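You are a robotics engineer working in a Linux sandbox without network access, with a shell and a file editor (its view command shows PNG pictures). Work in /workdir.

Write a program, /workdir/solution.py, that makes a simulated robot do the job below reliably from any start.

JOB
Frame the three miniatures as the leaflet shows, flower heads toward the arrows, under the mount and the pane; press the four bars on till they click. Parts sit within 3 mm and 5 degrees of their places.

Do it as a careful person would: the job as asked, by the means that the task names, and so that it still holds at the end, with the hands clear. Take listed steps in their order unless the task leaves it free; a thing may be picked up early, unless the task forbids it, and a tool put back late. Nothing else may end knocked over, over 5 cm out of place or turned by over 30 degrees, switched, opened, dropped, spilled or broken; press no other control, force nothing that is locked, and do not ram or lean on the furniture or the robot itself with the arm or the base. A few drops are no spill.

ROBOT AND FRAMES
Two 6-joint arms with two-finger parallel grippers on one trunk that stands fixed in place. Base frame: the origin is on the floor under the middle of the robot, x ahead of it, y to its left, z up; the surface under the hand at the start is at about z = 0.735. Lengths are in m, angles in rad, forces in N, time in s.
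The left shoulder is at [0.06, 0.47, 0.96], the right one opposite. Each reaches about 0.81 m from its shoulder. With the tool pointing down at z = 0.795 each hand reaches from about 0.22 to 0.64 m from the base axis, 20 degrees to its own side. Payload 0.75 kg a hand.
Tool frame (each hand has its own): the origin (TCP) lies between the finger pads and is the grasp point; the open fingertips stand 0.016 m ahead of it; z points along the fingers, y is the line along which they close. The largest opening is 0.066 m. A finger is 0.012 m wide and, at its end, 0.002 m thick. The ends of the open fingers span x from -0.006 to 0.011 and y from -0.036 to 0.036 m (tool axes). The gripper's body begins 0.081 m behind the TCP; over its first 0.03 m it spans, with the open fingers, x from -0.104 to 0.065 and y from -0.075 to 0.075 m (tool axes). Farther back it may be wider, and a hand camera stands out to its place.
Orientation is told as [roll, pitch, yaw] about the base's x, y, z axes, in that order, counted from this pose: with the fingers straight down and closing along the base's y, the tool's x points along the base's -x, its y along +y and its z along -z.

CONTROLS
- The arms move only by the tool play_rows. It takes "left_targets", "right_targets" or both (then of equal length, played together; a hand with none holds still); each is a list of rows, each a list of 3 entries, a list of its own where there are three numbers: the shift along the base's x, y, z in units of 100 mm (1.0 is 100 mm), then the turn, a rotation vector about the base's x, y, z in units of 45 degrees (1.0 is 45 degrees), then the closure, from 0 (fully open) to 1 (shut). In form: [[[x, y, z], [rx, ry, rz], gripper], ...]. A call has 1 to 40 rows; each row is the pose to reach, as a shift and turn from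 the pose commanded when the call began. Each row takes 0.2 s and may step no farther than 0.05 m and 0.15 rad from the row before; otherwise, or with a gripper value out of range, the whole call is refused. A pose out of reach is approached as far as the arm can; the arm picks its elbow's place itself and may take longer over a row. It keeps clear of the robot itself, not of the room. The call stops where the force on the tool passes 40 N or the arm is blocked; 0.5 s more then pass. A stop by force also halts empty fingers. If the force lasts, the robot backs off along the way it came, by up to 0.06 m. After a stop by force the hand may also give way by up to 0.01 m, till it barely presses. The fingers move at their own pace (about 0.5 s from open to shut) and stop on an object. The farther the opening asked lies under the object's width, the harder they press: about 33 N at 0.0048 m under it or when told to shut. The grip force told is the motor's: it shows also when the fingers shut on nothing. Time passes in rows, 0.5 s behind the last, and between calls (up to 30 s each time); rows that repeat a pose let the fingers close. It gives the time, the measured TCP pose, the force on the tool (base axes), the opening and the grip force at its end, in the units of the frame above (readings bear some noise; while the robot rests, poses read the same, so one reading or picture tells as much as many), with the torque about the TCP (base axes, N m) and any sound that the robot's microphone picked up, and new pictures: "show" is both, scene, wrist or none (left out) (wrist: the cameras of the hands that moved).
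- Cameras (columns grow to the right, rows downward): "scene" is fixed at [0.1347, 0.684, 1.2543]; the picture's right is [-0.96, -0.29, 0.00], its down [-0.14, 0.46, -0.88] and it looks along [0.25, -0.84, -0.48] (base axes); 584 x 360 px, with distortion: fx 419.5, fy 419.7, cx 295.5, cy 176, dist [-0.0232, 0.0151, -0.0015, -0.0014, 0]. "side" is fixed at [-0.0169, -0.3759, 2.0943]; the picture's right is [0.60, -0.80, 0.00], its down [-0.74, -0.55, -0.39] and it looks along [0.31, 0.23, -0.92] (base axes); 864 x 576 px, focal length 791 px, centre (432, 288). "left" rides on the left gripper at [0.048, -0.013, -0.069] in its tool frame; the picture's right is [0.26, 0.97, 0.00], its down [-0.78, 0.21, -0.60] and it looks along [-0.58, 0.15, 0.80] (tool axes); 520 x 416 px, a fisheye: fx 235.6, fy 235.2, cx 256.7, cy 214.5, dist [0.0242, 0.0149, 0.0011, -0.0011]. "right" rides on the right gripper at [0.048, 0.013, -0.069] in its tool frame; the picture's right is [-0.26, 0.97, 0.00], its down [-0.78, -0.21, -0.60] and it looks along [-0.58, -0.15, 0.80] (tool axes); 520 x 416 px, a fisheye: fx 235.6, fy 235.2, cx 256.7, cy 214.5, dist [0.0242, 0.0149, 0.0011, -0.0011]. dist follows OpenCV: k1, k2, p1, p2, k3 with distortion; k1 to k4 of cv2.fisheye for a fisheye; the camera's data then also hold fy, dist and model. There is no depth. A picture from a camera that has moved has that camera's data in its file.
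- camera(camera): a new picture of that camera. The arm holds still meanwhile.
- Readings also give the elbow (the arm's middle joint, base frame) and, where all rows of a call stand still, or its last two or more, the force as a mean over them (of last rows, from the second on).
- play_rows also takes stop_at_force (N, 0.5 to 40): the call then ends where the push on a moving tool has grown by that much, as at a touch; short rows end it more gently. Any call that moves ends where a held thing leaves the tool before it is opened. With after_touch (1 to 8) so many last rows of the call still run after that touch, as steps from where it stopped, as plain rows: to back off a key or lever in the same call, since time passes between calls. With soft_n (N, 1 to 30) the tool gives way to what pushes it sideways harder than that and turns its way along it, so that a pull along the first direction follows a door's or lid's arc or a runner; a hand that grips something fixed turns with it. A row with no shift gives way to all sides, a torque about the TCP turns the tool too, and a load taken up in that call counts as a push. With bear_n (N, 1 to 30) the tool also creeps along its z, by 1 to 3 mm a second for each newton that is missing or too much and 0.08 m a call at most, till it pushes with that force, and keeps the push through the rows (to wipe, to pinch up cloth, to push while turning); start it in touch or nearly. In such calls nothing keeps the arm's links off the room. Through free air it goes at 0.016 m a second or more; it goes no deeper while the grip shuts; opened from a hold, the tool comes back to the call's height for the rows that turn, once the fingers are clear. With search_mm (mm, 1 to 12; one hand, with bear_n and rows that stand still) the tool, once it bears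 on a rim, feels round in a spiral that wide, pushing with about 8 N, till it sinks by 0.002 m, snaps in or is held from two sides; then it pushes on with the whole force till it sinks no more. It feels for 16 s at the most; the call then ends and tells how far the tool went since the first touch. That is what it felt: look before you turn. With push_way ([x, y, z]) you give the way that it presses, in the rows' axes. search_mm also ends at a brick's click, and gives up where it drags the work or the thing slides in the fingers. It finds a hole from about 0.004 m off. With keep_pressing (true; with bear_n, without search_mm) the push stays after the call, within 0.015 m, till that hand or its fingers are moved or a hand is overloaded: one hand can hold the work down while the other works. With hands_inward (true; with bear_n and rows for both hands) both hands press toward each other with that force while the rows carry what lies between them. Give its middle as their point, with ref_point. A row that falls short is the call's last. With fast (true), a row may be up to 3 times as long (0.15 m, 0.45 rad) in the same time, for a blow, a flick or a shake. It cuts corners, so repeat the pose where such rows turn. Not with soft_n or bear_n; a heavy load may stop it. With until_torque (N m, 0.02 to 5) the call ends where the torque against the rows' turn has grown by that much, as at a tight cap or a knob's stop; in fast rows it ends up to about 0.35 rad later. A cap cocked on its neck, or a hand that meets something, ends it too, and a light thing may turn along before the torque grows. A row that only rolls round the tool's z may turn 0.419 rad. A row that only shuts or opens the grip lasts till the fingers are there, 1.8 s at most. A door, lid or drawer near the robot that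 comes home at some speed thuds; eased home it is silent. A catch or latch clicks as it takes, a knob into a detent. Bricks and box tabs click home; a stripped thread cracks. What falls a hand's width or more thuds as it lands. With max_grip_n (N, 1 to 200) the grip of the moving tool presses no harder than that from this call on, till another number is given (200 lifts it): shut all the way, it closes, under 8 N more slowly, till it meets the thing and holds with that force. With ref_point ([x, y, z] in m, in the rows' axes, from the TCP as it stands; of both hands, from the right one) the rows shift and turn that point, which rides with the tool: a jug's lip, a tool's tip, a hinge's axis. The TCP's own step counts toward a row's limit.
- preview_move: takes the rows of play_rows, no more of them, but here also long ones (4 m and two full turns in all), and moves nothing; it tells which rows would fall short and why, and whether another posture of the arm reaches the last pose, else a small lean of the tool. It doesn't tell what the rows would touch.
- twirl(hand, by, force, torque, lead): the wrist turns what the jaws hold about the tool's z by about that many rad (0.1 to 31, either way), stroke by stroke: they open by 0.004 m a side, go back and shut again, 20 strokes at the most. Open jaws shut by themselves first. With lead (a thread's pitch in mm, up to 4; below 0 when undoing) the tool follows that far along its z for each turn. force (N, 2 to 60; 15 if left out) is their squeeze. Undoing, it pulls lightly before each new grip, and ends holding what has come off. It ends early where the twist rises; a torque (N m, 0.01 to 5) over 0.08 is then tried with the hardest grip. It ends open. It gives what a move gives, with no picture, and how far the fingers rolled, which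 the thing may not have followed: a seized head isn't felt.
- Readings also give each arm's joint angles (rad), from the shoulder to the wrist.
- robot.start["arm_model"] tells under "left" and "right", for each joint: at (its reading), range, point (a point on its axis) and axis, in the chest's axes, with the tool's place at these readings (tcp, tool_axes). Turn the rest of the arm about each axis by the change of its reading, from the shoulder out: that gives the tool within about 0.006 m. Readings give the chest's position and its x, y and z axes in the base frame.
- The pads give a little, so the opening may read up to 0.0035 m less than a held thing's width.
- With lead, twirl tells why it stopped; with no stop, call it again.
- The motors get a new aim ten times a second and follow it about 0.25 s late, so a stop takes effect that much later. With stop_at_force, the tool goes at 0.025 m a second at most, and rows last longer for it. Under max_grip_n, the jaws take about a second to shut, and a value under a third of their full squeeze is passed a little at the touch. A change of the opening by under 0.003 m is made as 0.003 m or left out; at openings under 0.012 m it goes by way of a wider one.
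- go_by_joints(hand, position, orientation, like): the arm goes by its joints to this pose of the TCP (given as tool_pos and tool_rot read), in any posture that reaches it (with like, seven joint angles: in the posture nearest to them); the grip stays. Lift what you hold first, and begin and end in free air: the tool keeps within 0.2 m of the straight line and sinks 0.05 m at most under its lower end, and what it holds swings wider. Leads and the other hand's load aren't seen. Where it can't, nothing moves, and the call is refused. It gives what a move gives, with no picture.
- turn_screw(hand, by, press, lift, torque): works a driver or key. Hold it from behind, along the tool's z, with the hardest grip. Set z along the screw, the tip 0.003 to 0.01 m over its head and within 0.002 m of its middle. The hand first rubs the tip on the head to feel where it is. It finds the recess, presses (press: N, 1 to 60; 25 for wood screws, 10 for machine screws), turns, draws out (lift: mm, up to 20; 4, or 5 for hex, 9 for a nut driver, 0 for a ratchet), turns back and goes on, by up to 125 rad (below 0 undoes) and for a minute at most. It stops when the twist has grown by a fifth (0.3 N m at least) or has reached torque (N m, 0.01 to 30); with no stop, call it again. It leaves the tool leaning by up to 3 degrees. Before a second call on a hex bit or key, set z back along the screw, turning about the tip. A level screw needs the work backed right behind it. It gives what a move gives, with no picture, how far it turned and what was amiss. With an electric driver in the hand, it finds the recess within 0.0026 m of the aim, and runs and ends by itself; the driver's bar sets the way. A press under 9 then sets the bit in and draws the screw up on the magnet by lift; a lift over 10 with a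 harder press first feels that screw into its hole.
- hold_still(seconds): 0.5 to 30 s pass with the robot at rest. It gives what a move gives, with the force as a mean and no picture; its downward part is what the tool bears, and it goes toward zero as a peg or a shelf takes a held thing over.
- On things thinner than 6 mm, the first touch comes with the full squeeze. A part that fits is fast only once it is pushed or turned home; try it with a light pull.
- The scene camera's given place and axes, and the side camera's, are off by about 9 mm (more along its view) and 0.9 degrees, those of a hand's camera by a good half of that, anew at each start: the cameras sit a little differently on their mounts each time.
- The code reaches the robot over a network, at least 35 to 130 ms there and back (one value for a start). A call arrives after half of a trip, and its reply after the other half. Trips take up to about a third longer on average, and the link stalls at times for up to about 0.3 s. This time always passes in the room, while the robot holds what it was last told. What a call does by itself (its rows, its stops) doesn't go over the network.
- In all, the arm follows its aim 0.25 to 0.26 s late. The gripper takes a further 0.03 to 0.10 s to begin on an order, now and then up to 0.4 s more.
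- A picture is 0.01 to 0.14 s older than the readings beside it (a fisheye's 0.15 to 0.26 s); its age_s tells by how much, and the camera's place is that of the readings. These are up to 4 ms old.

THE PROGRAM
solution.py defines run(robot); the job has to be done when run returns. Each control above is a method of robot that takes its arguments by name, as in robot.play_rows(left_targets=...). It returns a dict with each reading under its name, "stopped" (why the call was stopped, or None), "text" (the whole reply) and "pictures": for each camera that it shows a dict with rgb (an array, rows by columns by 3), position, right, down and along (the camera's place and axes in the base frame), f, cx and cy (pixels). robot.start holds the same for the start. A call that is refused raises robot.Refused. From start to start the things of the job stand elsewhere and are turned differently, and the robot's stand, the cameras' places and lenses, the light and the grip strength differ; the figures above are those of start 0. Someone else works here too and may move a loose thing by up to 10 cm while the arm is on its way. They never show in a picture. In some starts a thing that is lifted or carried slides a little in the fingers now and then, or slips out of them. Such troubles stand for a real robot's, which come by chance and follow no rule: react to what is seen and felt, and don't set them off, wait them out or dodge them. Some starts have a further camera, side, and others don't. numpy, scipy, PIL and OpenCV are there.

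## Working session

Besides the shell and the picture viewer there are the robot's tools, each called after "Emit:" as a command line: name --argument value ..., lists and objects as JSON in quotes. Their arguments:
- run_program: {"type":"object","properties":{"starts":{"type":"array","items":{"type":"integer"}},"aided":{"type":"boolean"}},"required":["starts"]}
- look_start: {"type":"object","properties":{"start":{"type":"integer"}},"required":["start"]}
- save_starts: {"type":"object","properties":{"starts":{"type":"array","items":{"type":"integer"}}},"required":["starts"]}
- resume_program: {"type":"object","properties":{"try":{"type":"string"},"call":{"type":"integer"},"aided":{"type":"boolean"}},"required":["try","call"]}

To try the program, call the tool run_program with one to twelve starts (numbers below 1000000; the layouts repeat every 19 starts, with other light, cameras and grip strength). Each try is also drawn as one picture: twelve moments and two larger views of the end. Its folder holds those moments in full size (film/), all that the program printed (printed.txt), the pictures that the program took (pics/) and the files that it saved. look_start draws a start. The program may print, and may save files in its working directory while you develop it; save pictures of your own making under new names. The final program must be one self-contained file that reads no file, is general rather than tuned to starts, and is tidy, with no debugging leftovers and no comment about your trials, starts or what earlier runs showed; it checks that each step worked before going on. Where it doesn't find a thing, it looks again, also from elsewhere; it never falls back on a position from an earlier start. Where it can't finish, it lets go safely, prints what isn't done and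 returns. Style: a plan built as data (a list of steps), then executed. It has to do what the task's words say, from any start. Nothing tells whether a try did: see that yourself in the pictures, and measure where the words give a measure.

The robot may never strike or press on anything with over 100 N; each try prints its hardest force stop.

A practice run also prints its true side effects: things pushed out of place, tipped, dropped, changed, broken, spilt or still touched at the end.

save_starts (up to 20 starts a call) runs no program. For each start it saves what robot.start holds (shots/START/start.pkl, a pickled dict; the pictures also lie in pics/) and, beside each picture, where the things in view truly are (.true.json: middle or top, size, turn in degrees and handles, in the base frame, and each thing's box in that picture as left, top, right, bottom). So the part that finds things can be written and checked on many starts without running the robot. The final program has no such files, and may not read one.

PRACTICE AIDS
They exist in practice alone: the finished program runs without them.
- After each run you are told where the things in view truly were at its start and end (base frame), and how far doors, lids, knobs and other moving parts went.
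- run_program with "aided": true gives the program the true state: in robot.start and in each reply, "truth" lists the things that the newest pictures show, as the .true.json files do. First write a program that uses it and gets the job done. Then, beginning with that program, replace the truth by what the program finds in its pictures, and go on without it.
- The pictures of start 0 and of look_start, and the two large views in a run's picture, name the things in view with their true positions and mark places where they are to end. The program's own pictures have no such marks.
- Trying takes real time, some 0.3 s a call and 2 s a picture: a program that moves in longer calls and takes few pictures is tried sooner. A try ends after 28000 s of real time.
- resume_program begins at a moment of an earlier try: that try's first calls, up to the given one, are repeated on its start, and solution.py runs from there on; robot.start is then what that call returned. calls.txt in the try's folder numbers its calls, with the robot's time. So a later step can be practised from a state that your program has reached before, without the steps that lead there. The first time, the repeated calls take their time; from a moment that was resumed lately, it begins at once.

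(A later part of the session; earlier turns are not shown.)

```bash
cd /workdir; cat src/a_geom.py src/b_shapes.py
```

```text
import itertools
from dataclasses import dataclass

import cv2
import numpy as np
from scipy.linalg import block_diag
from scipy.ndimage import gaussian_filter1d
from scipy.spatial import ConvexHull
from scipy.spatial.transform import Rotation

MM = 1e-3
DEG = np.pi / 180
X_AXIS, Y_AXIS, Z_AXIS = np.eye(3)
inv = np.linalg.inv
norm = np.linalg.norm


# ---------------------------------------------------------------- rigid motions

def turn(vector):
    return cv2.Rodrigues(np.asarray(vector, float))[0]


def turn_of(matrix):
    return Rotation.from_matrix(matrix[:3, :3]).as_rotvec()


def pose(place=(0, 0, 0), axes=None):
    matrix = np.eye(4)
    matrix[:3, 3] = place
    if axes is not None:
        matrix[:3, :3] = axes
    return matrix


def flat(x, y, z, yaw=0.0):
    return pose((x, y, z), turn(Z_AXIS * yaw))


def yaw_of(matrix):
    return np.arctan2(matrix[1, 0], matrix[0, 0])


def wrapped(angle):
    return (angle + np.pi) % (2 * np.pi) - np.pi


def motion(six):
    """The pose made of a shift and a rotation vector."""
    return pose(six[:3], turn(six[3:]))


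def six_of(matrix):
    return np.r_[matrix[:3, 3], turn_of(matrix)]


def carry(matrix, points):
    return np.asarray(points) @ matrix[:3, :3].T + matrix[:3, 3]


def unit(vectors):
    vectors = np.asarray(vectors, float)
    return vectors / np.maximum(norm(vectors, axis=-1, keepdims=True), 1e-12)


def squared_up(axes):
    left, _, right = np.linalg.svd(axes)
    return left @ right


def adjoint(matrix):
    axes = matrix[:3, :3]
    return np.block([[axes, np.cross(matrix[:3, 3], axes.T).T], [np.zeros((3, 3)), axes]])


def spread(shift_mm, turn_deg, about=None):
    """Covariance of a small motion, given along the axes of the pose `about`."""
    sigma = np.r_[np.ones(3) * shift_mm * MM, np.ones(3) * turn_deg * DEG]
    change = np.eye(6) if about is None else adjoint(about)
    return change @ np.diag(sigma ** 2) @ change.T


def raised(matrix, height):
    return pose(Z_AXIS * height) @ matrix


def gap(start, end):
    """The shift and the rotation vector, both in base axes, from one pose to another."""
    return np.r_[end[:3, 3] - start[:3, 3], turn_of(end[:3, :3] @ start[:3, :3].T)]


def moved(start, step):
    return pose(start[:3, 3] + step[:3], turn(step[3:]) @ start[:3, :3])

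# ---------------------------------------------------------------- shapes of the things

BRIGHT = unit([1, 1, 1])
DARK = -BRIGHT
WOODEN = unit([1, 0.2, -1])
GREENER = unit([-1, 0.6, 0.15])
TINTED = unit([-1, 0.7, 0.3])
GOLDEN = unit([1, 0.8, -0.6])
UNSEEN = np.zeros(3)


class Shape:
    """Edge samples and solid boxes of a rigid thing. Built in mm, kept in m.

    Each sample lies on the rim of a face. It has the colour step onto that face for the case that
    the rim is an outline, and for the case that the wall below the rim is in sight.
    """

    def __init__(self):
        self.samples, self.boxes, self.edges = [], [], 0

    def edge(self, start, end, outward, outline, crease=None, drop=0.0, step=3.0, face=Z_AXIS):
        start, end = np.array(start, float), np.array(end, float)
        length = norm(end - start)
        trim = min(1.5, length / 4)
        count = max(1, round((length - 2 * trim) / step))
        crease = outline if crease is None else crease
        along = (end - start) / length
        for at in trim + (np.arange(count) + 0.5) * (length - 2 * trim) / count:
            self.samples.append(np.r_[(start + at * along) * MM, along, outward, face, outline, crease,
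                                      drop * MM, length / count * MM, self.edges])
        self.edges += 1

    def rim(self, u0, u1, v0, v1, z, outline, crease=None, drop=0.0, step=3.0, hole=False, sides="uUvV"):
        """The chosen sides of a level rectangle, or of a rectangular hole."""
        lines = {"u": ((u0, v0), (u0, v1), -X_AXIS), "U": ((u1, v0), (u1, v1), X_AXIS),
                 "v": ((u0, v0), (u1, v0), -Y_AXIS), "V": ((u0, v1), (u1, v1), Y_AXIS)}
        for side in sides:
            start, end, outward = lines[side]
            self.edge((*start, z), (*end, z), -outward if hole else outward, outline, crease, drop, step)

    def box(self, u0, u1, v0, v1, z0, z1):
        self.boxes.append(np.array([[u0, v0, z0], [u1, v1, z1]]) * MM)

    def done(self):
        table = np.array(self.samples)
        self.points, self.along, self.outward, self.face, self.outline, self.crease = (
            table[:, k:k + 3] for k in range(0, 18, 3))
        self.drop, self.spacing, self.edge_of = table[:, 18], table[:, 19], table[:, 20].astype(int)
        self.boxes = np.array(self.boxes).reshape(-1, 2, 3)
        self.size = np.abs(self.points).max(0)
        self.corners = self.size * np.array(list(itertools.product((-1, 1), (-1, 1), (0,))))
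        return self

    def distance(self, points):
        """How far each point lies outside the boxes."""
        beyond = np.maximum(self.boxes[:, 0] - points[:, None], points[:, None] - self.boxes[:, 1])
        return (norm(np.maximum(beyond, 0), axis=2) + np.minimum(beyond.max(2), 0)).min(1, initial=1.0)

    def hides(self, eye, points, grow):
        """Which points lie behind the boxes (grown by a margin), seen from the eye."""
        way = points - eye
        way = np.where(np.abs(way) < 1e-9, 1e-9, way)[:, None]
        low, high = (self.boxes[:, 0] - grow - eye) / way, (self.boxes[:, 1] + grow - eye) / way
        enter, leave = np.minimum(low, high).max(2), np.maximum(low, high).min(2)
        return ((enter < leave) & (enter < 1) & (leave > 0)).any(1)


FRAME_DIMS = dict(length=112.35, width=47.15, wall=25.0, floor=13.8, spacer=19.4, rebate_u=96.0, rebate_v=31.0,
                  pitch=60.0, notch=13.2, pocket=21.9, label=19.9, label_z=14.0, arrow=12.35, base=1.7, tip=16.05)


def frame_shape(length, width, wall, floor, spacer, rebate_u, rebate_v, pitch, notch, pocket, label, label_z,
                arrow, base, tip):
    """The frame: u runs to the right, v toward the arrows' tips, z up from the table."""
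    shape = Shape()
    shape.box(-length, length, -width, width, 0, floor)
    middles = (-pitch, 0, pitch)
    cuts = [-length] + [middle + side * notch for middle in middles for side in (-1, 1)] + [length]
    for side, outer, inner in ((-1, "v", "V"), (1, "V", "v")):
        v0, v1 = sorted((side * rebate_v, side * width))
        for u0, u1 in zip(cuts[::2], cuts[1::2]):
            shape.box(u0, u1, v0, v1, floor, wall)
            shape.rim(u0, u1, v0, v1, wall, DARK, BRIGHT, wall, sides=outer)
            shape.rim(max(u0, -rebate_u), min(u1, rebate_u), v0, v1, wall, DARK, BRIGHT, wall - spacer, sides=inner)
            shape.rim(u0, u1, v0, v1, wall, UNSEEN, BRIGHT, wall - floor,
                      sides="u" * (u0 > -length) + "U" * (u1 < length))
        v0, v1 = sorted((side * pocket, side * rebate_v))
        for middle in middles:
            shape.rim(middle - notch, middle + notch, -width, width, floor, DARK, BRIGHT, floor, sides=outer)
            for way, free in ((-1, "U"), (1, "u")):
                u0, u1 = sorted((middle + way * notch, middle + way * pocket))
                shape.box(u0, u1, v0, v1, floor, spacer)
                shape.rim(u0, u1, v0, v1, spacer, BRIGHT, BRIGHT, spacer - floor, sides=free)
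                shape.rim(u0, u1, v0, v1, spacer, UNSEEN, BRIGHT, spacer - floor, sides=inner)
    for side, outer, inner in ((-1, "u", "U"), (1, "U", "u")):
        u0, u1 = sorted((side * rebate_u, side * length))
        shape.box(u0, u1, -rebate_v, rebate_v, floor, wall)
        shape.rim(u0, u1, -width, width, wall, DARK, BRIGHT, wall, sides=outer)
        shape.rim(u0, u1, -rebate_v, rebate_v, wall, DARK, BRIGHT, wall - spacer, sides=inner)
    cuts = [-rebate_u] + [middle + side * pocket for middle in middles for side in (-1, 1)] + [rebate_u]
    for u0, u1 in zip(cuts[::2], cuts[1::2]):
        shape.box(u0, u1, -rebate_v, rebate_v, floor, spacer)
        shape.rim(u0, u1, -pocket, pocket, spacer, UNSEEN, BRIGHT, spacer - floor,
                  sides="u" * (u0 > -rebate_u) + "U" * (u1 < rebate_u))
    for middle in middles:
        shape.rim(middle - label, middle + label, -label, label, label_z, BRIGHT)
        corners = np.array([(middle - arrow, base, label_z), (middle + arrow, base, label_z), (middle, tip, label_z)])
        for start, end in zip(corners, np.roll(corners, -1, 0)):
            shape.edge(start, end, unit(np.cross(end - start, Z_AXIS)), DARK, step=2)
    for u, v in itertools.product((-1, 1), repeat=2):
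        for pin_u, pin_v in ((85 * u, 37 * v), (102 * u, 15 * v)):
            shape.box(pin_u - 3, pin_u + 3, pin_v - 3, pin_v + 3, wall, wall + 6)
    return shape.done()


def board_shape(u=140.0, v=125.0, top=6.0):
    shape = Shape()
    shape.box(-u, u, -v, v, 0, top)
    shape.rim(-u, u, -v, v, top, WOODEN, WOODEN, top, step=6)
    return shape.done()


def miniature_shape(half=21.0, top=6.0):
    shape = Shape()
    shape.box(-half, half, -half, half, 0, top)
    shape.rim(-half, half, -half, half, top, BRIGHT, BRIGHT, step=1.5)
    return shape.done()


def mount_shape(u=95.0, v=30.0, top=2.0, window=19.0, pitch=60.0):
    shape = Shape()
    shape.rim(-u, u, -v, v, top, GREENER, BRIGHT, top)
    cuts = [-u]
    for middle in (-pitch, 0, pitch):
        shape.rim(middle - window, middle + window, -window, window, top, GREENER, BRIGHT, top, hole=True, step=2)
        cuts += [middle - window, middle + window]
    for u0, u1 in zip(cuts[::2], cuts[1::2] + [u]):
        shape.box(u0, u1, -window, window, 0, top)
    shape.box(-u, u, -v, -window, 0, top)
    shape.box(-u, u, window, v, 0, top)
    return shape.done()


def pane_shape(u=95.0, v=30.0, top=2.0):
    shape = Shape()
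    shape.rim(-u, u, -v, v, top, TINTED, UNSEEN, step=2)
    shape.rim(-u, u, -v, v, 0, UNSEEN, TINTED, step=2)
    return shape.done()


def bar_shape(u, v=10.2, body=12.6, top=13.2, gold=6.4):
    shape = Shape()
    shape.box(-u, u, -v, v, 0, body)
    for sides, step in (("vV", 3 if u > 50 else 2), ("uU", 1.5)):
        shape.rim(-u, u, -gold, gold, top, GOLDEN, sides=sides, step=step)
        shape.rim(-u, u, -v, v, 0, UNSEEN, DARK, sides=sides, step=step)
    shape.rim(-u, u, -v, v, body, DARK, BRIGHT, body, sides="vV", step=3 if u > 50 else 2)
    return shape.done()


FINGERTIPS = np.array([3.8, 0.0, 16.0]) * MM
FINGER_SOLIDS = [np.array(corners) * MM for corners in (
    [(8.9, 0.2, 16), (-1.3, 0, 16), (18.4, 25.7, -36), (18.4, 5.2, -36), (-37.6, 10, -84), (-37.6, 28, -84)],
    [(x, y, z) for x, z in ((26.7, -45.2), (21.3, -39.9), (14, -39.9), (26.7, -52.7), (-37.6, -84)) for y in (8.2, 28)],
    [(x, y, z) for x, z in ((18, -49), (26, -81), (-37, -81)) for y in (12, 28)])]
PALM_SOLID = np.array(list(itertools.product((-60, 40), (-75, 75), (-78.3, -120)))) * MM


def fingers_shape(opening):
    """The outlines of both fingers as the hand's camera sees them, in the tool's frame."""
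    shape = Shape()
    facing = unit([0.5, 0, -0.8])
    for side in (-1, 1):
        near, far, back, belly = (np.array([x, side * (opening / MM / 2 + y), z]) for x, y, z in (
            (8.9, 0.2, 16), (-1.3, 0, 16), (14.9, 16.3, -16.8), (-19.8, 5.1, -35)))
        shape.edge(near, back, unit([0.3, side, 0.4]), DARK, step=1.7, face=facing)
        shape.edge(far, belly, unit([-0.3, -side, 0]), DARK, step=1.7, face=facing)
        shape.edge(near, far, -side * Y_AXIS, DARK, step=1.5, face=facing)
    return shape.done()


def gripper_points(opening):
    """Points on the fingers, then points on the camera, the gripper's body and the wrist (tool's frame)."""
    fingers = [(x, side * (opening / MM / 2 + y), 16 - up)
               for up in (0, 3, 6, 9, 12, 16, 22, 30, 40, 52) for side in (-1, 1)
               for x in np.linspace(-1.3 - 0.36 * up, 8.9 + 0.18 * up, 3) for y in (0.1 * up, 2 + 0.46 * up)]
    body = [*itertools.product((30, 68), (-33, 0, 33), (-55, -81)),
            *itertools.product((-104, -50, 0, 65), (-75, -25, 25, 75), (-81,)),
            *itertools.product((-104, 65), (-75, 75), (-130,)), *itertools.product((-50, 50), (-50, 50), (-230,))]
    return np.array(fingers) * MM, np.array(body) * MM
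```

```bash
cd /workdir; cat src/c_track.py src/d_arm.py
```

```text
# ---------------------------------------------------------------- fitting shapes to a hand camera's picture

@dataclass
class Fit:
    """A shape's pose in the camera, what the picture tells about it, and how much of it was found."""
    pose: np.ndarray
    information: np.ndarray
    found: int
    share: float
    error: float


def camera_pose(picture):
    return pose(picture["position"], squared_up(np.array([picture["right"], picture["down"], picture["along"]]).T))


class Lens:
    """A hand's fisheye camera: its projection and its place in the tool's frame."""

    def __init__(self, picture, tool):
        self.focal = np.array([picture["f"], picture.get("fy", picture["f"])])
        self.centre = np.array([picture["cx"], picture["cy"]])
        self.bend = np.r_[np.asarray(picture["dist"])[3::-1], 1.0]
        self.nominal = self.mount = inv(tool) @ camera_pose(picture)
        height, width = picture["rgb"].shape[:2]
        grid = np.stack(np.meshgrid(np.arange(width), np.arange(height)), -1)
        radius = norm(grid - self.centre, axis=2)
        lit = cv2.blur(picture["rgb"].max(2), (5, 5)) > 20
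        self.circle = radius < np.percentile(radius[lit], 99.9) - 5
        self.circle[:2] = self.circle[-2:] = self.circle[:, :2] = self.circle[:, -2:] = False
        self.all_rays = self.rays(grid).astype(np.float32)
        self.masks = {}

    def project(self, points):
        off_axis = np.hypot(points[..., 0], points[..., 1])
        angle = np.arctan2(off_axis, points[..., 2])
        scale = angle * np.polyval(self.bend, angle ** 2) / np.maximum(off_axis, 1e-12)
        return points[..., :2] * scale[..., None] * self.focal + self.centre

    def rays(self, pixels):
        bent = (np.asarray(pixels, float) - self.centre) / self.focal
        angle = length = norm(bent, axis=-1, keepdims=True)
        for _ in range(6):
            angle = length / np.polyval(self.bend, angle ** 2)
        return np.concatenate([unit(bent) * np.sin(angle), np.cos(angle)], -1)

    def calibrate(self, rgb, opening):
        """Finds where the camera truly sits from the fingers' outlines. Tells whether they were found."""
        tool = inv(self.nominal)
        fit = View(self, rgb).fit(fingers_shape(opening), tool, spread([4, 4, 9], 0.4, self.nominal), least=6)
        if fit.share > 0.7:
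            self.mount, self.masks = inv(fit.pose), {}
        return fit.share > 0.7

    def covered(self, corners, margin):
        """The pixels behind the convex hull of some points, given in the camera's frame."""
        planes = ConvexHull(np.vstack([np.zeros(3), unit(corners)])).equations
        planes = planes[np.abs(planes[:, 3]) < 1e-9, :3].astype(np.float32)
        inside = np.full(self.circle.shape, len(planes) > 0)
        for plane in planes:
            inside &= self.all_rays @ plane < margin / self.focal[0]
        return inside

    def beside_fingers(self, opening):
        key = round(opening / (0.4 * MM))
        if key not in self.masks:
            solids = [(solid + Y_AXIS * key * 0.2 * MM) * [1, side, 1] for solid in FINGER_SOLIDS for side in (-1, 1)]
            hidden = [self.covered(carry(inv(self.mount), solid), 3) for solid in solids + [PALM_SOLID]]
            self.masks[key] = self.circle & ~np.any(hidden, 0)
        return self.masks[key]


class View:
    """One picture of a hand camera. With an opening given, the fingers are masked."""

    def __init__(self, lens, rgb, opening=None):
        self.lens, self.project = lens, lens.project
        self.rgb = rgb.astype(np.float32)
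        self.clear = lens.circle if opening is None else lens.beside_fingers(opening)
        self.slopes = None

    def shows(self, pixels):
        height, width = self.clear.shape
        at = np.rint(pixels).astype(int)
        return self.clear[at[..., 1].clip(0, height - 1), at[..., 0].clip(0, width - 1)]

    def colours(self, pixels):
        pixels = pixels.astype(np.float32)
        return cv2.remap(self.rgb, pixels, None, cv2.INTER_CUBIC, borderMode=cv2.BORDER_REPLICATE)

    def rates(self, at, points):
        """Pixels of the points of a thing at the pose `at`, and their rates with its small motions."""
        seen = carry(at, points)
        pixels = self.project(seen)
        by_shift = np.stack([self.project(seen + 1e-5 * axis) - pixels for axis in at[:3, :3].T], -1) / 1e-5
        return pixels, np.concatenate([by_shift, np.cross(points[:, None], by_shift)], -1)

    def edges(self, shape, at, hiders):
        """The samples in sight: indices, pixels, normals onto their faces, colour steps and weights."""
        eye = inv(at)[:3, 3]
        to_eye = eye - shape.points
        walled = (to_eye * shape.outward).sum(1) > 0
        contrast = np.where(walled[:, None], shape.crease, shape.outline)
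        pixels, rates = self.rates(at, shape.points)
        tangent, outward, down = ((rates[..., :3] @ way[..., None])[..., 0]
                                  for way in (shape.along, shape.outward, -shape.face))
        normal = unit(tangent[:, ::-1] * [1, -1])
        normal *= -np.sign((normal * outward).sum(1, keepdims=True))
        wall = np.abs((down * normal).sum(1)) * shape.drop
        keep = contrast.any(1) & self.shows(pixels) & ((unit(to_eye) * shape.face).sum(1) > 0.1)
        keep &= ~(walled & (wall > 0.4) & (wall < 2.0))
        index = np.flatnonzero(keep)
        index = index[~shape.hides(eye, shape.points[index] + 0.1 * MM * unit(to_eye[index]), -0.02 * MM)]
        for other, other_at in hiders:
            into = inv(other_at) @ at
            index = index[~other.hides(carry(into, eye), carry(into, shape.points[index]), 0.8 * MM)]
        weight = np.minimum(1, norm(tangent[index], axis=1) * shape.spacing[index] / 4)
        return index, pixels[index], normal[index], contrast[index], weight

    def steps(self, pixels, normal, contrast, reach, least):
        """Offsets and strengths of the three best colour steps across each sample."""
        across = np.arange(-reach - 2, reach + 2.01, 0.5)
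        line = pixels[:, None] + normal[:, None] * across[:, None]
        beside = 1.2 * (normal[:, ::-1] * [1, -1])[:, None]
        colour = sum(self.colours(line + side * beside) for side in (-1, 0, 1)) / 3
        colour = colour ** 2 / (2 * colour.mean(1, keepdims=True) + 10)
        rise = 2 * gaussian_filter1d((colour * contrast[:, None]).sum(2), 1.2, axis=1, order=1, mode="nearest")
        before, here, after = rise[:, 3:-5], rise[:, 4:-4], rise[:, 5:-3]
        peak = (here > before) & (here >= after) & (here > least) & self.shows(line[:, 4:-4])
        offset = across[4:-4] + 0.25 * (before - after) / np.minimum(before - 2 * here + after, -1e-6)
        best = np.argsort(-(here * peak), 1)[:, :3]
        return np.take_along_axis(offset, best, 1), np.take_along_axis(here * peak, best, 1)

    def refine(self, shape, at, expected, doubt, hiders=(), reaches=(5, 3, 2), least=3.0):
        """Moves the shape onto the edges near it, weighed against where it was expected."""
        prior = inv(doubt)
        for reach in reaches:
            index, pixels, normal, contrast, weight = self.edges(shape, at, hiders)
            if len(index) < 8:
                return Fit(at, np.zeros((6, 6)), 0, 0.0, 9.0)
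            offsets, strength = self.steps(pixels, normal, contrast, reach, least)
            trust = np.minimum(strength / (4 * least), 1) * np.sqrt(strength / (strength[:, :1] + 1e-6))
            for scale in reach * np.array([0.6, 0.4, 0.3, 0.25]):
                now, rates = self.rates(at, shape.points[index])
                rows = (normal[:, None] @ rates)[:, 0]
                misses = offsets - ((now - pixels) * normal).sum(1, keepdims=True)
                votes = trust / (1 + (misses / scale) ** 2) ** 2
                miss = np.take_along_axis(misses, votes.argmax(1)[:, None], 1)[:, 0]
                pull = rows.T * (weight * votes.max(1)) / (0.6 + scale / 2) ** 2
                information = pull @ rows
                step = np.linalg.solve(information + prior, pull @ miss - prior @ six_of(inv(expected) @ at))
                at = at @ motion(step)
        good = (np.abs(miss) < 1) & (votes.max(1) > 0.02)
        error = float(np.sqrt(np.mean(miss[good] ** 2))) if good.any() else 9.0
        return Fit(at, information, int(weight[good].sum()), float(weight[good].sum() / weight.sum()), error)

    def guesses(self, shape, at, doubt, hiders, least, count=5):
        """The poses within the doubt that match the picture's coarse edges best."""
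        index, pixels, normal, contrast, _ = self.edges(shape, at, hiders)
        if len(index) < 8:
            return []
        some = np.unique(np.linspace(0, len(index) - 1, 160).astype(int))
        pixels, normal, contrast = pixels[some], normal[some], contrast[some]
        rates = self.rates(at, shape.points[index[some]])[1]
        root = np.linalg.cholesky(doubt)
        _, sizes, ways = np.linalg.svd((rates @ root).reshape(-1, 6), full_matrices=False)
        sizes /= np.sqrt(len(some))
        if sizes[0] < 1.5:
            return []
        if self.slopes is None:
            soft = cv2.GaussianBlur(self.rgb, (0, 0), 1.5)
            self.slopes = np.concatenate(np.gradient(soft, axis=(1, 0)), 2) * self.clear[..., None]
        trials = int(np.clip(3 * np.prod(np.maximum(1, 1.5 * sizes)), 200, 12000))
        draws = 1.25 * np.random.default_rng(0).standard_normal((trials, 6)) * (sizes > 1.2)
        moves = draws @ ways @ root.T
        spots = np.rint(pixels + np.einsum("nij,mj->mni", rates, moves)).astype(int)
        height, width = self.clear.shape
        wanted = (normal[:, :, None] * contrast[:, None]).reshape(-1, 6).astype(np.float32)
        slopes = self.slopes[spots[..., 1].clip(0, height - 1), spots[..., 0].clip(0, width - 1)]
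        score = np.tanh(np.einsum("mnk,nk->mn", slopes, wanted) / (2.5 * least)).mean(1) - 0.004 * (draws ** 2).sum(1)
        chosen = []
        for k in np.argsort(-score)[:60]:
            if all(norm((draws[k] - draws[j]) * sizes) > 4 for j in chosen):
                chosen.append(k)
        return [at @ motion(moves[k]) for k in chosen[:count]]

    def fit(self, shape, expected, doubt, hiders=(), least=3.0):
        """The best fit of a shape that is expected at a pose in the camera, with a covariance."""
        starts = [expected] + self.guesses(shape, expected, doubt, hiders, least)
        fits = [self.refine(shape, at, expected, doubt, hiders, least=least) for at in starts]
        best = max(fits, key=lambda fit: fit.found * fit.share * (1.5 - fit.error))
        return self.refine(shape, best.pose, expected, doubt, hiders, (2, 2), least)


# ---------------------------------------------------------------- the arms

FULL_OPENING = 66 * MM
POINTING_DOWN = np.diag([-1.0, 1.0, -1.0])
JOINTS = [0, 1, 3, 4, 5, 6]


def leaning_down(yaw, lean=0.0):
    """The tool's axes with the fingers down, turned about the vertical and leant about the closing line."""
    return turn(Z_AXIS * yaw) @ turn(Y_AXIS * lean) @ POINTING_DOWN


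def heading(tool):
    return np.arctan2(-tool[0, 1], tool[1, 1])


class Chain:
    """An arm's kinematics, as its readings have them."""

    def __init__(self, start, side):
        model, chest = start["arm_model"][side], np.array(start["chest position"])
        self.home = np.array(model["at"])[JOINTS]
        self.pivots = np.array(model["point"])[JOINTS] + chest
        self.axes = unit(np.array(model["axis"])[JOINTS])
        self.ranges = np.array(model["range"])[JOINTS]
        self.tool = pose(model["tcp"] + chest, squared_up(np.array(model["tool_axes"]).T))
        self.shoulder, self.hand_length = self.pivots[1], norm(self.pivots[4] - self.tool[:3, 3])

    def wrist(self, tool):
        return tool[:3, 3] - self.hand_length * tool[:3, 2]

    def posture(self, tool):
        """Rough joint angles for a tool that points about down."""
        x, y, _ = self.wrist(tool) - self.shoulder
        bearing, way = np.arctan2(y, x), np.sign(self.axes[0, 2])
        return np.array([way * bearing, 0.75, 1.45, 0, 0.95, way * wrapped(bearing - heading(tool))])

    def room(self, angles):
        """How far the joints stand from their nearest stop."""
        return np.minimum(angles - self.ranges[:, 0], self.ranges[:, 1] - angles).min()

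    def forward(self, angles):
        """The tool's pose, and the rates of its place and turn (base axes) with the joints."""
        link, pivots, axes = np.eye(4), [], []
        for pivot, axis, angle in zip(self.pivots, self.axes, angles - self.home):
            pivots.append(carry(link, pivot))
            axes.append(link[:3, :3] @ axis)
            swing = turn(axis * angle)
            link = link @ pose(pivot - swing @ pivot, swing)
        tool = link @ self.tool
        return tool, np.vstack([np.cross(axes, tool[:3, 3] - pivots).T, np.transpose(axes)])

    def inverse(self, goal, angles):
        for _ in range(25):
            tool, rates = self.forward(angles)
            step = np.linalg.solve(rates.T @ rates + 1e-6 * np.eye(6), rates.T @ gap(tool, goal))
            angles = angles + step / max(1, np.abs(step).max() / 0.4)
            if np.abs(step).max() < 1e-4:
                break
        return angles


class Arm:
    """Moves one arm in terms of its joints' readings, making up for their sag and friction.

    A joint trails its command by an amount that depends on the way it slides. A small Kalman filter
    learns the unknown offset of the commanded pose, each joint's sag and each joint's friction.
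    """

    def __init__(self, robot, side):
        self.robot, self.side = robot, side
        self.chain = Chain(robot.start, side)
        self.take(robot.start)
        self.aim, self.closure = self.read, 1 - self.opening / FULL_OPENING
        self.trail = np.r_[0, 0, 8, 0, 0, 0, 0, -19, -6, 0, 0, 0, 2.8, 18, 7, 2.8, 3.5, 3.5] * 1e-3
        self.trail_doubt = np.diag((np.r_[2, 2, 3, 15, 15, 3, 1, 5, 4, 2, 3, 1, 1, 3, 2, 1, 1.5, 1] * 1e-3) ** 2)

    def take(self, reply):
        axes = Rotation.from_euler("xyz", reply[f"{self.side}_tool_rot"]).as_matrix() @ POINTING_DOWN
        self.angles = np.array(reply[f"{self.side}_joint angles"])[JOINTS]
        self.reads(pose(reply[f"{self.side}_tool_pos"], axes))
        self.opening = reply[f"{self.side}_grip_width"]
        self.reply = reply

    def reads(self, tool):
        self.read, self.angles = tool, self.chain.inverse(tool, self.angles)

    def trailing(self, angles, ways):
        """The map from the learnt values to how far the joints trail while they slide these ways."""
        tool, rates = self.chain.forward(angles)
        offset = np.block([[np.eye(3), np.zeros((3, 3))], [np.zeros((3, 3)), tool[:3, :3]]])
        return np.hstack([-np.linalg.solve(rates, offset), np.eye(6), np.diag(ways)])

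    def aim_for(self, angles, ways):
        return self.chain.forward(angles + self.trailing(angles, ways) @ self.trail)[0]

    def play(self, aims, **options):
        """Commands the poses one after another, with rows between them where they lie far apart."""
        rows, last = [], self.aim
        for aim in aims:
            step = gap(last, aim)
            count = int(max(norm(step[:3]) / 0.045, norm(step[3:]) / 0.14)) + 1
            rows += [moved(last, step * k / count) for k in range(1, count + 1)]
            last = aim
        for first in range(0, len(rows), 40):
            batch = rows[first:first + 40]
            steps = [gap(self.aim, row) for row in batch]
            targets = [[list(step[:3] * 10), list(step[3:] / (45 * DEG)), self.closure] for step in steps]
            self.take(self.robot.play_rows(**{f"{self.side}_targets": targets}, **options))
            self.aim = batch[-1]
            if self.reply["stopped"]:
                self.aim = self.aim_for(self.angles, np.zeros(6))
                self.trail_doubt[:6, :6] += spread(8, 1)
                return False
        return True

    def learn(self, before, ways):
        swing = np.abs(self.angles - before)
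        self.trail_doubt[6:12, 6:12] += np.diag(0.001 ** 2 + (swing.max() * np.r_[2, 10, 10, 3, 5, 2] * 1e-3) ** 2)
        self.trail_doubt[12:, 12:] += np.diag((0.02 + 0.2 * swing.max()) ** 2 * self.trail[12:] ** 2)
        rows = self.trailing(self.angles, ways)
        surprise = self.chain.inverse(self.aim, self.angles) - self.angles - rows @ self.trail
        noise = np.where(np.abs(ways) > 0.9, 0.001 + 0.1 * np.minimum(swing, 0.02), 2 * self.trail[12:] + 0.003)
        gain = self.trail_doubt @ rows.T @ inv(rows @ self.trail_doubt @ rows.T + np.diag(noise ** 2))
        self.trail = self.trail + gain @ surprise
        self.trail_doubt = self.trail_doubt - gain @ rows @ self.trail_doubt

    def follow(self, path, free=True, hold=1, **options):
        """Runs through joint angles, a row each. In free air it learns from where it comes to rest."""
        before, aims = self.angles, []
        for last, angles in zip([before] + path[:-1], path):
            ways = np.clip((angles - last) / 2e-4, -1, 1)
            aims.append(self.aim_for(angles, ways))
        arrived = self.play(aims + aims[-1:] * hold, **options)
        if arrived and free:
            self.learn(before, ways)
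        return arrived
```

```bash
cd /workdir; cat src/e_scene.py src/f_move.py src/g_plan.py
```

```text
# ---------------------------------------------------------------- what is known about the scene

TABLE = 0.735


@dataclass(eq=False)
class Thing:
    """A thing and its pose: in the base frame, or in the frame of the hand or thing that holds it."""
    name: str
    shape: Shape
    least: float = 3.0
    pose: np.ndarray = None
    holder: object = None
    slot: slice = None

    def now(self):
        return self.holder.now() @ self.pose if self.holder else self.pose

    def error_rates(self):
        return np.eye(6)


class Scene:
    """A Kalman filter over the things' poses and over the errors of the arms' readings."""

    def __init__(self):
        self.doubt = np.zeros((0, 0))
        self.things, self.hands = [], []

    def enrol(self, doubt):
        self.doubt = block_diag(self.doubt, doubt)
        return slice(len(self.doubt) - len(doubt), len(self.doubt))

    def put(self, thing, at, doubt, holder=None):
        """Sets a thing's pose anew, whatever was known of it before."""
        if thing not in self.things:
            self.things.append(thing)
            thing.slot = self.enrol(doubt)
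        thing.pose, thing.holder = at, holder
        self.doubt[thing.slot] = self.doubt[:, thing.slot] = 0
        self.loosen(thing, doubt)

    def loosen(self, thing, doubt):
        self.doubt[thing.slot, thing.slot] += doubt

    def sight(self, hand, thing):
        """A thing's pose in a hand's camera, and the rates of that pose with the filter's values."""
        rates = np.zeros((6, len(self.doubt)))
        at = thing.now()
        for body, sign in ((thing, 1), (hand, -1)):
            while body:
                rates[:, body.slot] += sign * adjoint(inv(at) @ body.now()) @ body.error_rates()
                body = body.holder
        return inv(hand.camera()) @ at, rates

    def hiders(self, hand, thing):
        into = inv(hand.camera())
        return [(other.shape, into @ other.now()) for other in self.things if other is not thing]

    def match(self, hand, view, thing, extra=0):
        """Fits a thing to a picture. Gives the fit, and a function that takes it into the filter."""
        expected, rates = self.sight(hand, thing)
        doubt = rates @ self.doubt @ rates.T + spread(0.15, 0.1) + extra
        fit = view.fit(thing.shape, expected, doubt, self.hiders(hand, thing), thing.least)

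        def accept():
            self.loosen(thing, extra)
            gain = self.doubt @ rates.T @ inv(doubt)
            self.doubt -= gain @ (doubt - inv(inv(doubt) + fit.information)) @ gain.T
            self.doubt = (self.doubt + self.doubt.T) / 2
            self.correct(gain @ six_of(inv(expected) @ fit.pose))
        return fit, accept

    def correct(self, change):
        for thing in self.things:
            thing.pose = thing.pose @ motion(change[thing.slot])
        for hand in self.hands:
            hand.errors += change[hand.slot]
            self.doubt[hand.slot, hand.slot][:6, :6] += np.eye(6) * (0.04 * norm(change[hand.slot][:6])) ** 2


class Hand:
    """An arm with its camera, and where its tool truly is.

    The errors of its readings are six joint offsets, a shift of the shoulder, and a small rest
    at the tool that changes as the arm moves.
    """
    REST = spread(0.6, 0.25)
    holder = None

    def __init__(self, robot, scene, side):
        self.robot, self.scene, self.side = robot, scene, side
        self.arm = Arm(robot, side)
        self.chain = self.arm.chain
        self.lens = Lens(robot.start["pictures"][side], self.arm.read)
        self.calibrated = self.lens.calibrate(robot.start["pictures"][side]["rgb"], self.arm.opening)
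        self.errors = np.zeros(15)
        self.slot = scene.enrol(block_diag(np.diag((np.r_[20, 8, 8, 30, 35, 55, 3, 3, 3] * 1e-3) ** 2), self.REST))
        self.last_look = self.arm.read
        scene.hands.append(self)

    def now(self):
        tool = self.chain.forward(self.arm.angles + self.errors[:6])[0]
        return pose(self.errors[6:9]) @ tool @ motion(self.errors[9:])

    def camera(self):
        return self.now() @ self.lens.mount

    def error_rates(self):
        tool, rates = self.chain.forward(self.arm.angles + self.errors[:6])
        return np.hstack([np.kron(np.eye(2), tool[:3, :3].T) @ np.hstack([rates, np.eye(6, 3)]), np.eye(6)])

    def angles_for(self, goal, near=None):
        near = self.arm.angles if near is None else near
        goal = pose(-self.errors[6:9]) @ goal @ inv(motion(self.errors[9:]))
        return self.chain.inverse(goal, near + self.errors[:6]) - self.errors[:6]

    def can_take(self, goal):
        """Whether the tool can stand at this pose with its joints clear of their stops."""
        angles = self.angles_for(goal, self.chain.posture(goal))
        tool = pose(self.errors[6:9]) @ self.chain.forward(angles + self.errors[:6])[0]
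        return norm(gap(tool, goal)[:3]) < 5 * MM and self.chain.room(angles) > 0.02 and angles[4] > 0.25

    def picture(self):
        picture = self.robot.camera(camera=self.side)["pictures"][self.side]
        self.arm.reads(camera_pose(picture) @ inv(self.lens.nominal))
        return self.view_of(picture)

    def view_of(self, picture):
        step = gap(self.last_look, self.arm.read)
        kept = np.exp(-0.01 - norm(step[:3]) / 0.3 - norm(step[3:]) / 1.5)
        rest, doubt = slice(self.slot.stop - 6, self.slot.stop), self.scene.doubt
        self.errors[9:] *= kept
        doubt[rest] *= kept
        doubt[:, rest] *= kept
        doubt[rest, rest] += (1 - kept ** 2) * self.REST
        self.last_look = self.arm.read
        return View(self.lens, picture["rgb"], self.arm.opening)
# ---------------------------------------------------------------- paths

def straight_path(hand, goal, step=0.03):
    start, path = hand.now(), [hand.arm.angles]
    way = gap(start, goal)
    count = max(2, int(max(norm(way[:3]) / step, norm(way[3:]) / 0.12)) + 1)
    for k in range(1, count + 1):
        path.append(hand.angles_for(moved(start, way * k / count), path[-1]))
    return path[1:]


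def arching_path(hand, start, goal, angles):
    """Joint angles along an arc round the shoulder, with the hand turning the way its wrist allows."""
    ends = []
    for tool in (start, goal):
        wrist = hand.chain.wrist(tool) - hand.chain.shoulder
        ends.append(np.array([np.hypot(*wrist[:2]), np.arctan2(wrist[1], wrist[0]), wrist[2], heading(tool)]))
    leans = [turn(-Z_AXIS * heading(tool)) @ tool[:3, :3] for tool in (start, goal)]
    lean = turn_of(leans[1] @ leans[0].T)
    way = ends[1] - ends[0]
    spin = wrapped(way[3])
    for way[3] in (spin, spin - np.sign(spin) * 2 * np.pi):
        count = int(max(norm(way[:3] * [1, 0.6, 1]) / 0.04, np.hypot(way[3], norm(lean)) / 0.13)) + 2
        path = [angles]
        for share in np.arange(1, count + 1) / count:
            radius, bearing, height, yaw = ends[0] + share * way
            axes = turn(Z_AXIS * yaw) @ turn(lean * share) @ leans[0]
            wrist = hand.chain.shoulder + [radius * np.cos(bearing), radius * np.sin(bearing), height]
            path.append(hand.angles_for(pose(wrist + hand.chain.hand_length * axes[:, 2], axes), path[-1]))
        if all(hand.chain.room(step) > 0 for step in path[1:]):
            return path[1:]
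    return None
# ---------------------------------------------------------------- choosing hands and grips

LONGEST_REACH = 0.587
LEANS = np.arange(-20, 36, 5) * DEG
HALF_TURN = flat(0, 0, 0, np.pi)


@dataclass(eq=False)
class Part(Thing):
    """A thing that goes into the frame. The jaws close along its v axis."""
    seat: np.ndarray = None
    rim: float = 0.0
    tips: float = 0.0
    offsets: tuple = (0.0,)
    reversible: bool = True

    @property
    def width(self):
        return 2 * self.shape.size[1]

    @property
    def opening(self):
        return min(self.width + 12 * MM, FULL_OPENING)

    def seats(self):
        return [self.seat, self.seat @ HALF_TURN][:1 + self.reversible]

    def grips(self):
        """The tool's poses in the part's frame, each with a measure of how awkward it is."""
        for offset, yaw, lean in itertools.product(self.offsets, (0, np.pi), LEANS):
            axes = leaning_down(yaw, lean)
            tips = [offset, 0, self.tips + 5 * MM * abs(np.sin(lean))]
            awkward = (offset / 0.06) ** 2 + (lean / (20 * DEG if lean > 0 else 10 * DEG)) ** 2
            yield awkward, pose(tips - axes @ FINGERTIPS, axes)


@dataclass
class Leg:
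    """One carry of a part: by which hand, in which grip, and to which pose on which thing."""
    cost: float = np.inf
    hand: Hand = None
    grip: np.ndarray = None
    support: Thing = None
    place: np.ndarray = None

    def target(self):
        return self.support.now() @ self.place


def strain(hand, tool):
    reach = norm(hand.chain.wrist(tool) - hand.chain.shoulder)
    return np.inf if reach > LONGEST_REACH else (max(0, reach - 0.52) / 0.03) ** 2


def clearance(points, things):
    gaps = [thing.shape.distance(carry(inv(thing.now()), points)).min() for thing in things]
    return min(gaps + [points[:, 2].min() - TABLE])


def hindrance(tool, opening, things):
    """A cost for how near the gripper comes to the things; endless where it would touch."""
    fingers, body = (carry(tool, points) for points in gripper_points(opening))
    by_fingers, by_body = clearance(fingers + 2 * MM * Z_AXIS, things), clearance(body, things)
    if by_fingers < 0.8 * MM or by_body < 8 * MM:
        return np.inf
    return (max(0, 3 * MM - by_fingers) / MM) ** 2 + (max(0, 20 * MM - by_body) / (6 * MM)) ** 2


def best_leg(scene, part, source, support, places, bound=np.inf):
    """The easiest way for one hand to carry a part from a pose to one of some places."""
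    others = [thing for thing in scene.things if thing is not part]
    options, grips = [], list(part.grips())
    for hand, place in itertools.product(scene.hands, places):
        target = support.now() @ place
        for awkward, grip in grips:
            tools = (source @ grip, target @ grip)
            options.append((awkward + sum(strain(hand, tool) for tool in tools), hand, grip, place, tools))
    best = Leg(bound)
    for cost, hand, grip, place, tools in sorted(options, key=lambda option: option[0]):
        if cost >= best.cost:
            break
        cost += sum(hindrance(tool, part.opening, others) for tool in tools)
        if cost < best.cost and all(hand.can_take(tool) for tool in tools):
            best = Leg(cost, hand, grip, support, place)
    return best if best.hand else Leg()
```

```bash
cd /workdir; cat src/h_job.py w/dbg.py w/x3.py w/mk.sh
```

```text
# ---------------------------------------------------------------- skills

CRUISE = TABLE + 0.085


class Trouble(Exception):
    """A step did not go as meant; it may be tried again."""


def misfit(part, target):
    """How far a part's lower corners lie from a target's: the most sideways, the least and the most in height."""
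    offsets = carry(inv(target) @ part.now(), part.shape.corners) - part.shape.corners
    return np.abs(offsets[:, :2]).max(), offsets[:, 2].min(), offsets[:, 2].max()


class Worker:
    """Looks, moves, picks, lays and presses."""

    def __init__(self, robot):
        self.scene = Scene()
        self.left, self.right = (Hand(robot, self.scene, side) for side in ("left", "right"))

    def look(self, hand):
        """Takes a picture and fits the things near the hand to it. Gives those that were found."""
        view, found = hand.picture(), []
        for thing in self.scene.things:
            if len(thing.shape.points) and norm(thing.now()[:3, 3] - hand.now()[:3, 3]) < 0.3:
                fit, accept = self.scene.match(hand, view, thing)
                if fit.share > 0.55 and fit.found >= 10:
                    accept()
                    found.append(thing)
        return found

    def steer(self, hand, goal, free=True):
        if not hand.arm.follow(straight_path(hand, goal), free):
            raise Trouble(f"the {hand.side} hand was stopped: {hand.arm.reply['stopped']}")

    def travel(self, hand, goal):
        """Goes up, over and down to a pose."""
        start = hand.now()
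        over = [raised(tool, max(0, CRUISE + 0.016 - tool[2, 3])) for tool in (start, goal)]
        path = straight_path(hand, over[0], 0.02) if over[0][2, 3] > start[2, 3] else [hand.arm.angles]
        arch = arching_path(hand, *over, path[-1])
        if arch is None:
            raise Trouble(f"the {hand.side} hand has no way to its goal")
        path += arch + [hand.angles_for(goal, arch[-1])]
        if not hand.arm.follow(path):
            raise Trouble(f"the {hand.side} hand was stopped: {hand.arm.reply['stopped']}")

    def park(self, hand):
        goal = pose((0.3, np.sign(hand.chain.shoulder[1]) * 0.52, 0.92), leaning_down(0))
        if norm(gap(hand.now(), goal)[:3]) > 0.05:
            self.travel(hand, goal)

    def jaws(self, hand, opening):
        hand.arm.closure = 1 - opening / FULL_OPENING
        hand.arm.play([hand.arm.aim])

    def settle(self, hand, goal, sideways, upward, tries=6):
        """Steers the tool until it is within tolerances of a goal that follows what is seen."""
        for _ in range(tries):
            off = gap(hand.now(), goal())
            if norm(off[:2]) < sideways and abs(off[2]) < upward and norm(off[3:]) < 0.6 * DEG:
                return True
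            self.steer(hand, goal())
        return False

    def pick(self, part, leg):
        hand = leg.hand

        def over(height):
            return lambda: raised(part.now() @ leg.grip, height)

        top = part.shape.size[2] - part.tips
        self.park(self.left if hand is self.right else self.right)
        hand.arm.closure = 1 - part.opening / FULL_OPENING
        self.travel(hand, over(0.06)())
        self.look(hand)
        self.steer(hand, over(top + 0.014)())
        self.look(hand)
        self.settle(hand, over(top + 0.004), 1.0 * MM, 1.5 * MM)
        self.look(hand)
        self.settle(hand, over(0), 1.2 * MM, 0.7 * MM)
        self.look(hand)
        self.jaws(hand, 0)
        if abs(hand.arm.opening - part.width + 1.5 * MM) > 3.5 * MM:
            raise Trouble(f"the jaws did not close on the {part.name}")
        held = inv(hand.now()) @ part.now()
        across = held[:3, 1] * np.sign(held[1, 1])
        held = pose(axes=turn(np.cross(across, Y_AXIS))) @ held
        held[1, 3] = 0
        self.scene.put(part, held, spread([0.8, 0.3, 0.8], [0.7, 1.0, 0.5]), hand)
        self.look(hand)
        self.steer(hand, raised(hand.now(), 0.03))
        self.scene.loosen(part, spread([0.3, 0.1, 0.3], [0.3, 0.7, 0.2]))
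        self.look(hand)

    def lay(self, part, leg, rim):
        hand = leg.hand

        def over(height):
            return lambda: raised(leg.target(), height) @ inv(part.pose)

        self.travel(hand, over(rim + 0.04)())
        self.look(hand)
        self.steer(hand, over(rim + 0.013)())
        self.look(hand)
        for _ in range(5):
            self.settle(hand, over(rim + 0.004), 0.7 * MM, 1.2 * MM)
            self.look(hand)
            for _ in range(7):
                aside, lowest, highest = misfit(part, leg.target())
                if highest < 1.2 * MM:
                    break
                self.steer(hand, over(max(lowest - 3 * MM, -1 * MM))(), free=lowest > rim + 3 * MM)
                self.scene.loosen(part, spread([0.2, 0.1, 0.2], [0.3, 0.5, 0.1]))
                self.scene.loosen(leg.support, spread([0.2, 0.2, 0], [0, 0, 0.1]))
                self.look(hand)
            if misfit(part, leg.target())[2] < 2 * MM:
                break
        self.release(part, leg)

    def release(self, part, leg):
        hand = leg.hand
        self.jaws(hand, min(part.opening, part.width + 8 * MM))
        self.scene.put(part, inv(leg.support.now()) @ part.now(), spread([0.7, 0.7, 1], [1, 1, 1]), leg.support)
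        self.steer(hand, raised(hand.now(), 0.03))
        self.look(hand)
import pickle,time
np.set_printoptions(suppress=True,precision=1,linewidth=220)
def draw(v,items,s=2,gamma=.7):
    im=cv2.resize((255*(v.rgb[...,::-1].clip(0,255)/255)**gamma).astype(np.uint8),None,fx=s,fy=s,interpolation=cv2.INTER_CUBIC)
    for sh,at,hid in items:
        idx,px,n,c,w=v.edges(sh,at,hid)
        if not len(idx): continue
        o,st=v.steps(px,n,c,2,1.0); ok=((np.abs(o)<.7)&(st>0)).any(1)
        for p,k in zip(px,ok): cv2.circle(im,tuple(np.rint(((p+.5)*s-.5)*16).astype(int)),14,(0,255,0) if k else (0,0,255),-1,cv2.LINE_AA,4)
    return im
DBG=dict(n=0,fits=[],view=None,log=[],leg=None,part=None)
_match=Scene.match
def match(self,hand,view,thing,*a,**k):
    fit,acc=_match(self,hand,view,thing,*a,**k); rec=[thing,fit,self.hiders(hand,thing),False,six_of(inv(self.sight(hand,thing)[0])@fit.pose)]; DBG['view']=view
    DBG['fits'].append(rec)
    def accept(): rec[3]=True; acc()
    return fit,accept
Scene.match=match
_look=Worker.look
def look(self,hand,*a,**k):
    DBG['fits']=[]; DBG['view']=None; r=_look(self,hand,*a,**k); DBG['n']+=1; n=DBG['n']
    s=' '.join('%s%s:%d/%.2f%s'%(t.name.replace(' ','')[:6],'' if ok else '!',f.found,f.share,'' if max(norm(e[:3])*1e3,norm(e[3:])/DEG)<1 else '(%.1fmm,%.1fd)'%(norm(e[:3])*1e3,norm(e[3:])/DEG)) for t,f,h,ok,e in DBG['fits'] if f.found>2)
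    print(' L%d t=%.0f %s'%(n,hand.arm.reply['t'],s))
    p,leg=DBG['part'],DBG['leg']
    if p is not None and leg is not None and leg.hand:
        if p.holder is hand: e=six_of(inv(leg.grip)@inv(p.pose)); print('     held',e[:3]*1e3,e[3:]/DEG,end='')
        elif DBG.get('phase')=='pick': e=gap(p.now()@leg.grip,hand.now()); print('     tool',e[:3]*1e3,e[3:]/DEG)
        if DBG.get('phase')!='pick' or p.holder is hand: e=six_of(inv(leg.target())@p.now()); print('     part',e[:3]*1e3,e[3:]/DEG,'F',np.array(hand.arm.reply[hand.side+'_contact_force']),'w %.1f'%(hand.arm.opening*1e3))
    if DBG['view'] is not None: cv2.imwrite('L%03d.jpg'%n,draw(DBG['view'],[(t.shape,f.pose,h) for t,f,h,ok,e in DBG['fits']]))
    return r
Worker.look=look
def wrap(name):
    f=getattr(Worker,name)
    def g(self,part,leg,*a,**k):
        DBG.update(part=part,leg=leg,phase=name); print('==',name,part.name,leg.hand.side,'cost %.1f'%leg.cost,'grip',leg.grip[:3,3]*1e3,'lean %.0f'%(np.arcsin(leg.grip[2,0])/DEG),'on',leg.support.name); return f(self,part,leg,*a,**k)
    setattr(Worker,name,g)
for nm in('pick','lay','release'): wrap(nm)
_take=Arm.take
def take(self,reply):
    _take(self,reply)
    for l in reply['text'].split('\n'):
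        if any(w in l for w in('click','thud','sound','heard','stopped','short','crack')): print('   >>',l[:200])
Arm.take=take
def things_from_truth(w,truth):
    rng=np.random.default_rng(0); o={}
    fd=FRAME_DIMS; longs=[flat(0,s*.037,.025) for s in(1,-1)]; shorts=[flat(s*.102,0,.025,np.pi/2) for s in(1,-1)]
    notches=tuple(m+d*MM for m in(-.06,0,.06) for d in(-6,-3,0,3,6))
    for t in sorted(truth,key=lambda t:('triple' not in t['name'],'board' not in t['name'],'pane' in t['name'])):
        n=t['name']; c=np.array(t['centre']); y=t['yaw']*DEG; z=t['foot_top_z'][0]; f=spread(.1,.1)+spread([0,0,.3],0)
        if 'triple' in n: th=Thing('frame',frame_shape(**fd))
        elif 'board' in n: th=Thing('board'+n.split()[2][0],board_shape())
        elif 'miniature' in n: k=n.split()[0]; th=Part(k,miniature_shape(),seat=flat(dict(pink=-.06,purple=0,yellow=.06)[k],0,.0138),rim=.0056,tips=.0012,offsets=tuple(np.arange(-6,7,2)*MM),reversible=False)
        elif 'mount' in n: th=Part('mount',mount_shape(),seat=flat(0,0,.0198),rim=.0052,tips=-.003,offsets=notches)
        elif 'pane' in n: th=Part('pane',pane_shape(),1.0,seat=flat(0,0,.0218),rim=.0032,tips=-.003,offsets=notches)
        elif 'long' in n: th=Part('long%d'%len(longs),bar_shape(112.4),seat=longs.pop(0),rim=.006,tips=.003,offsets=tuple(np.arange(-60,61,20)*MM)); z=c[2]-.0065; f=spread([0,0,1],[5,2,0])
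        elif 'short' in n: th=Part('short%d'%len(shorts),bar_shape(26),seat=shorts.pop(0),rim=.006,tips=.003,offsets=(-.004,0,.004)); z=c[2]-.0065; f=spread([0,0,1],[5,5,0]); y+=np.pi/2
        else: continue
        w.scene.put(th,flat(c[0],c[1],z,y),f+spread([3,3,0],[0,0,1.5])); o[th.name]=th
    return o
def run(robot):
    w=Worker(robot); T=things_from_truth(w,robot.start['truth']); fr=T['frame']
    for h,yaw in((w.left,-90),(w.right,90)):
        w.park(w.left if h is w.right else w.right)
        s=np.sign(h.chain.shoulder[1]); c=fr.pose[:3,3]
        for dx,dy,z,y in((-.05,.15,.93,0),(0,.1,.87,yaw)):
            w.travel(h,pose((c[0]+dx,c[1]+dy*s,z),leaning_down(y*DEG))); w.look(h)
    for n in('pink','purple','yellow','mount','pane','long2','short2'):
        p=T[n]; leg=best_leg(w.scene,p,p.now(),fr,p.seats())
        if not leg.hand: print('no leg',n); continue
        try: w.pick(p,leg); w.lay(p,leg,p.rim)
        except Trouble as e: print('TROUBLE',e); break
#!/bin/bash
# mk.sh test.py : solution.py = sources + test
cd /workdir; python3 - "$@" <<'P'
import sys,glob,re
s='\n\n\n'.join(open(f).read().strip() for f in sorted(glob.glob('src/[a-y]_*.py'))+sys.argv[1:])+'\n'
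open('solution.py','w').write(re.sub(r'\n{4,}','\n\n\n',s))
P
python3 -c "import ast;ast.parse(open('/workdir/solution.py').read())"
```

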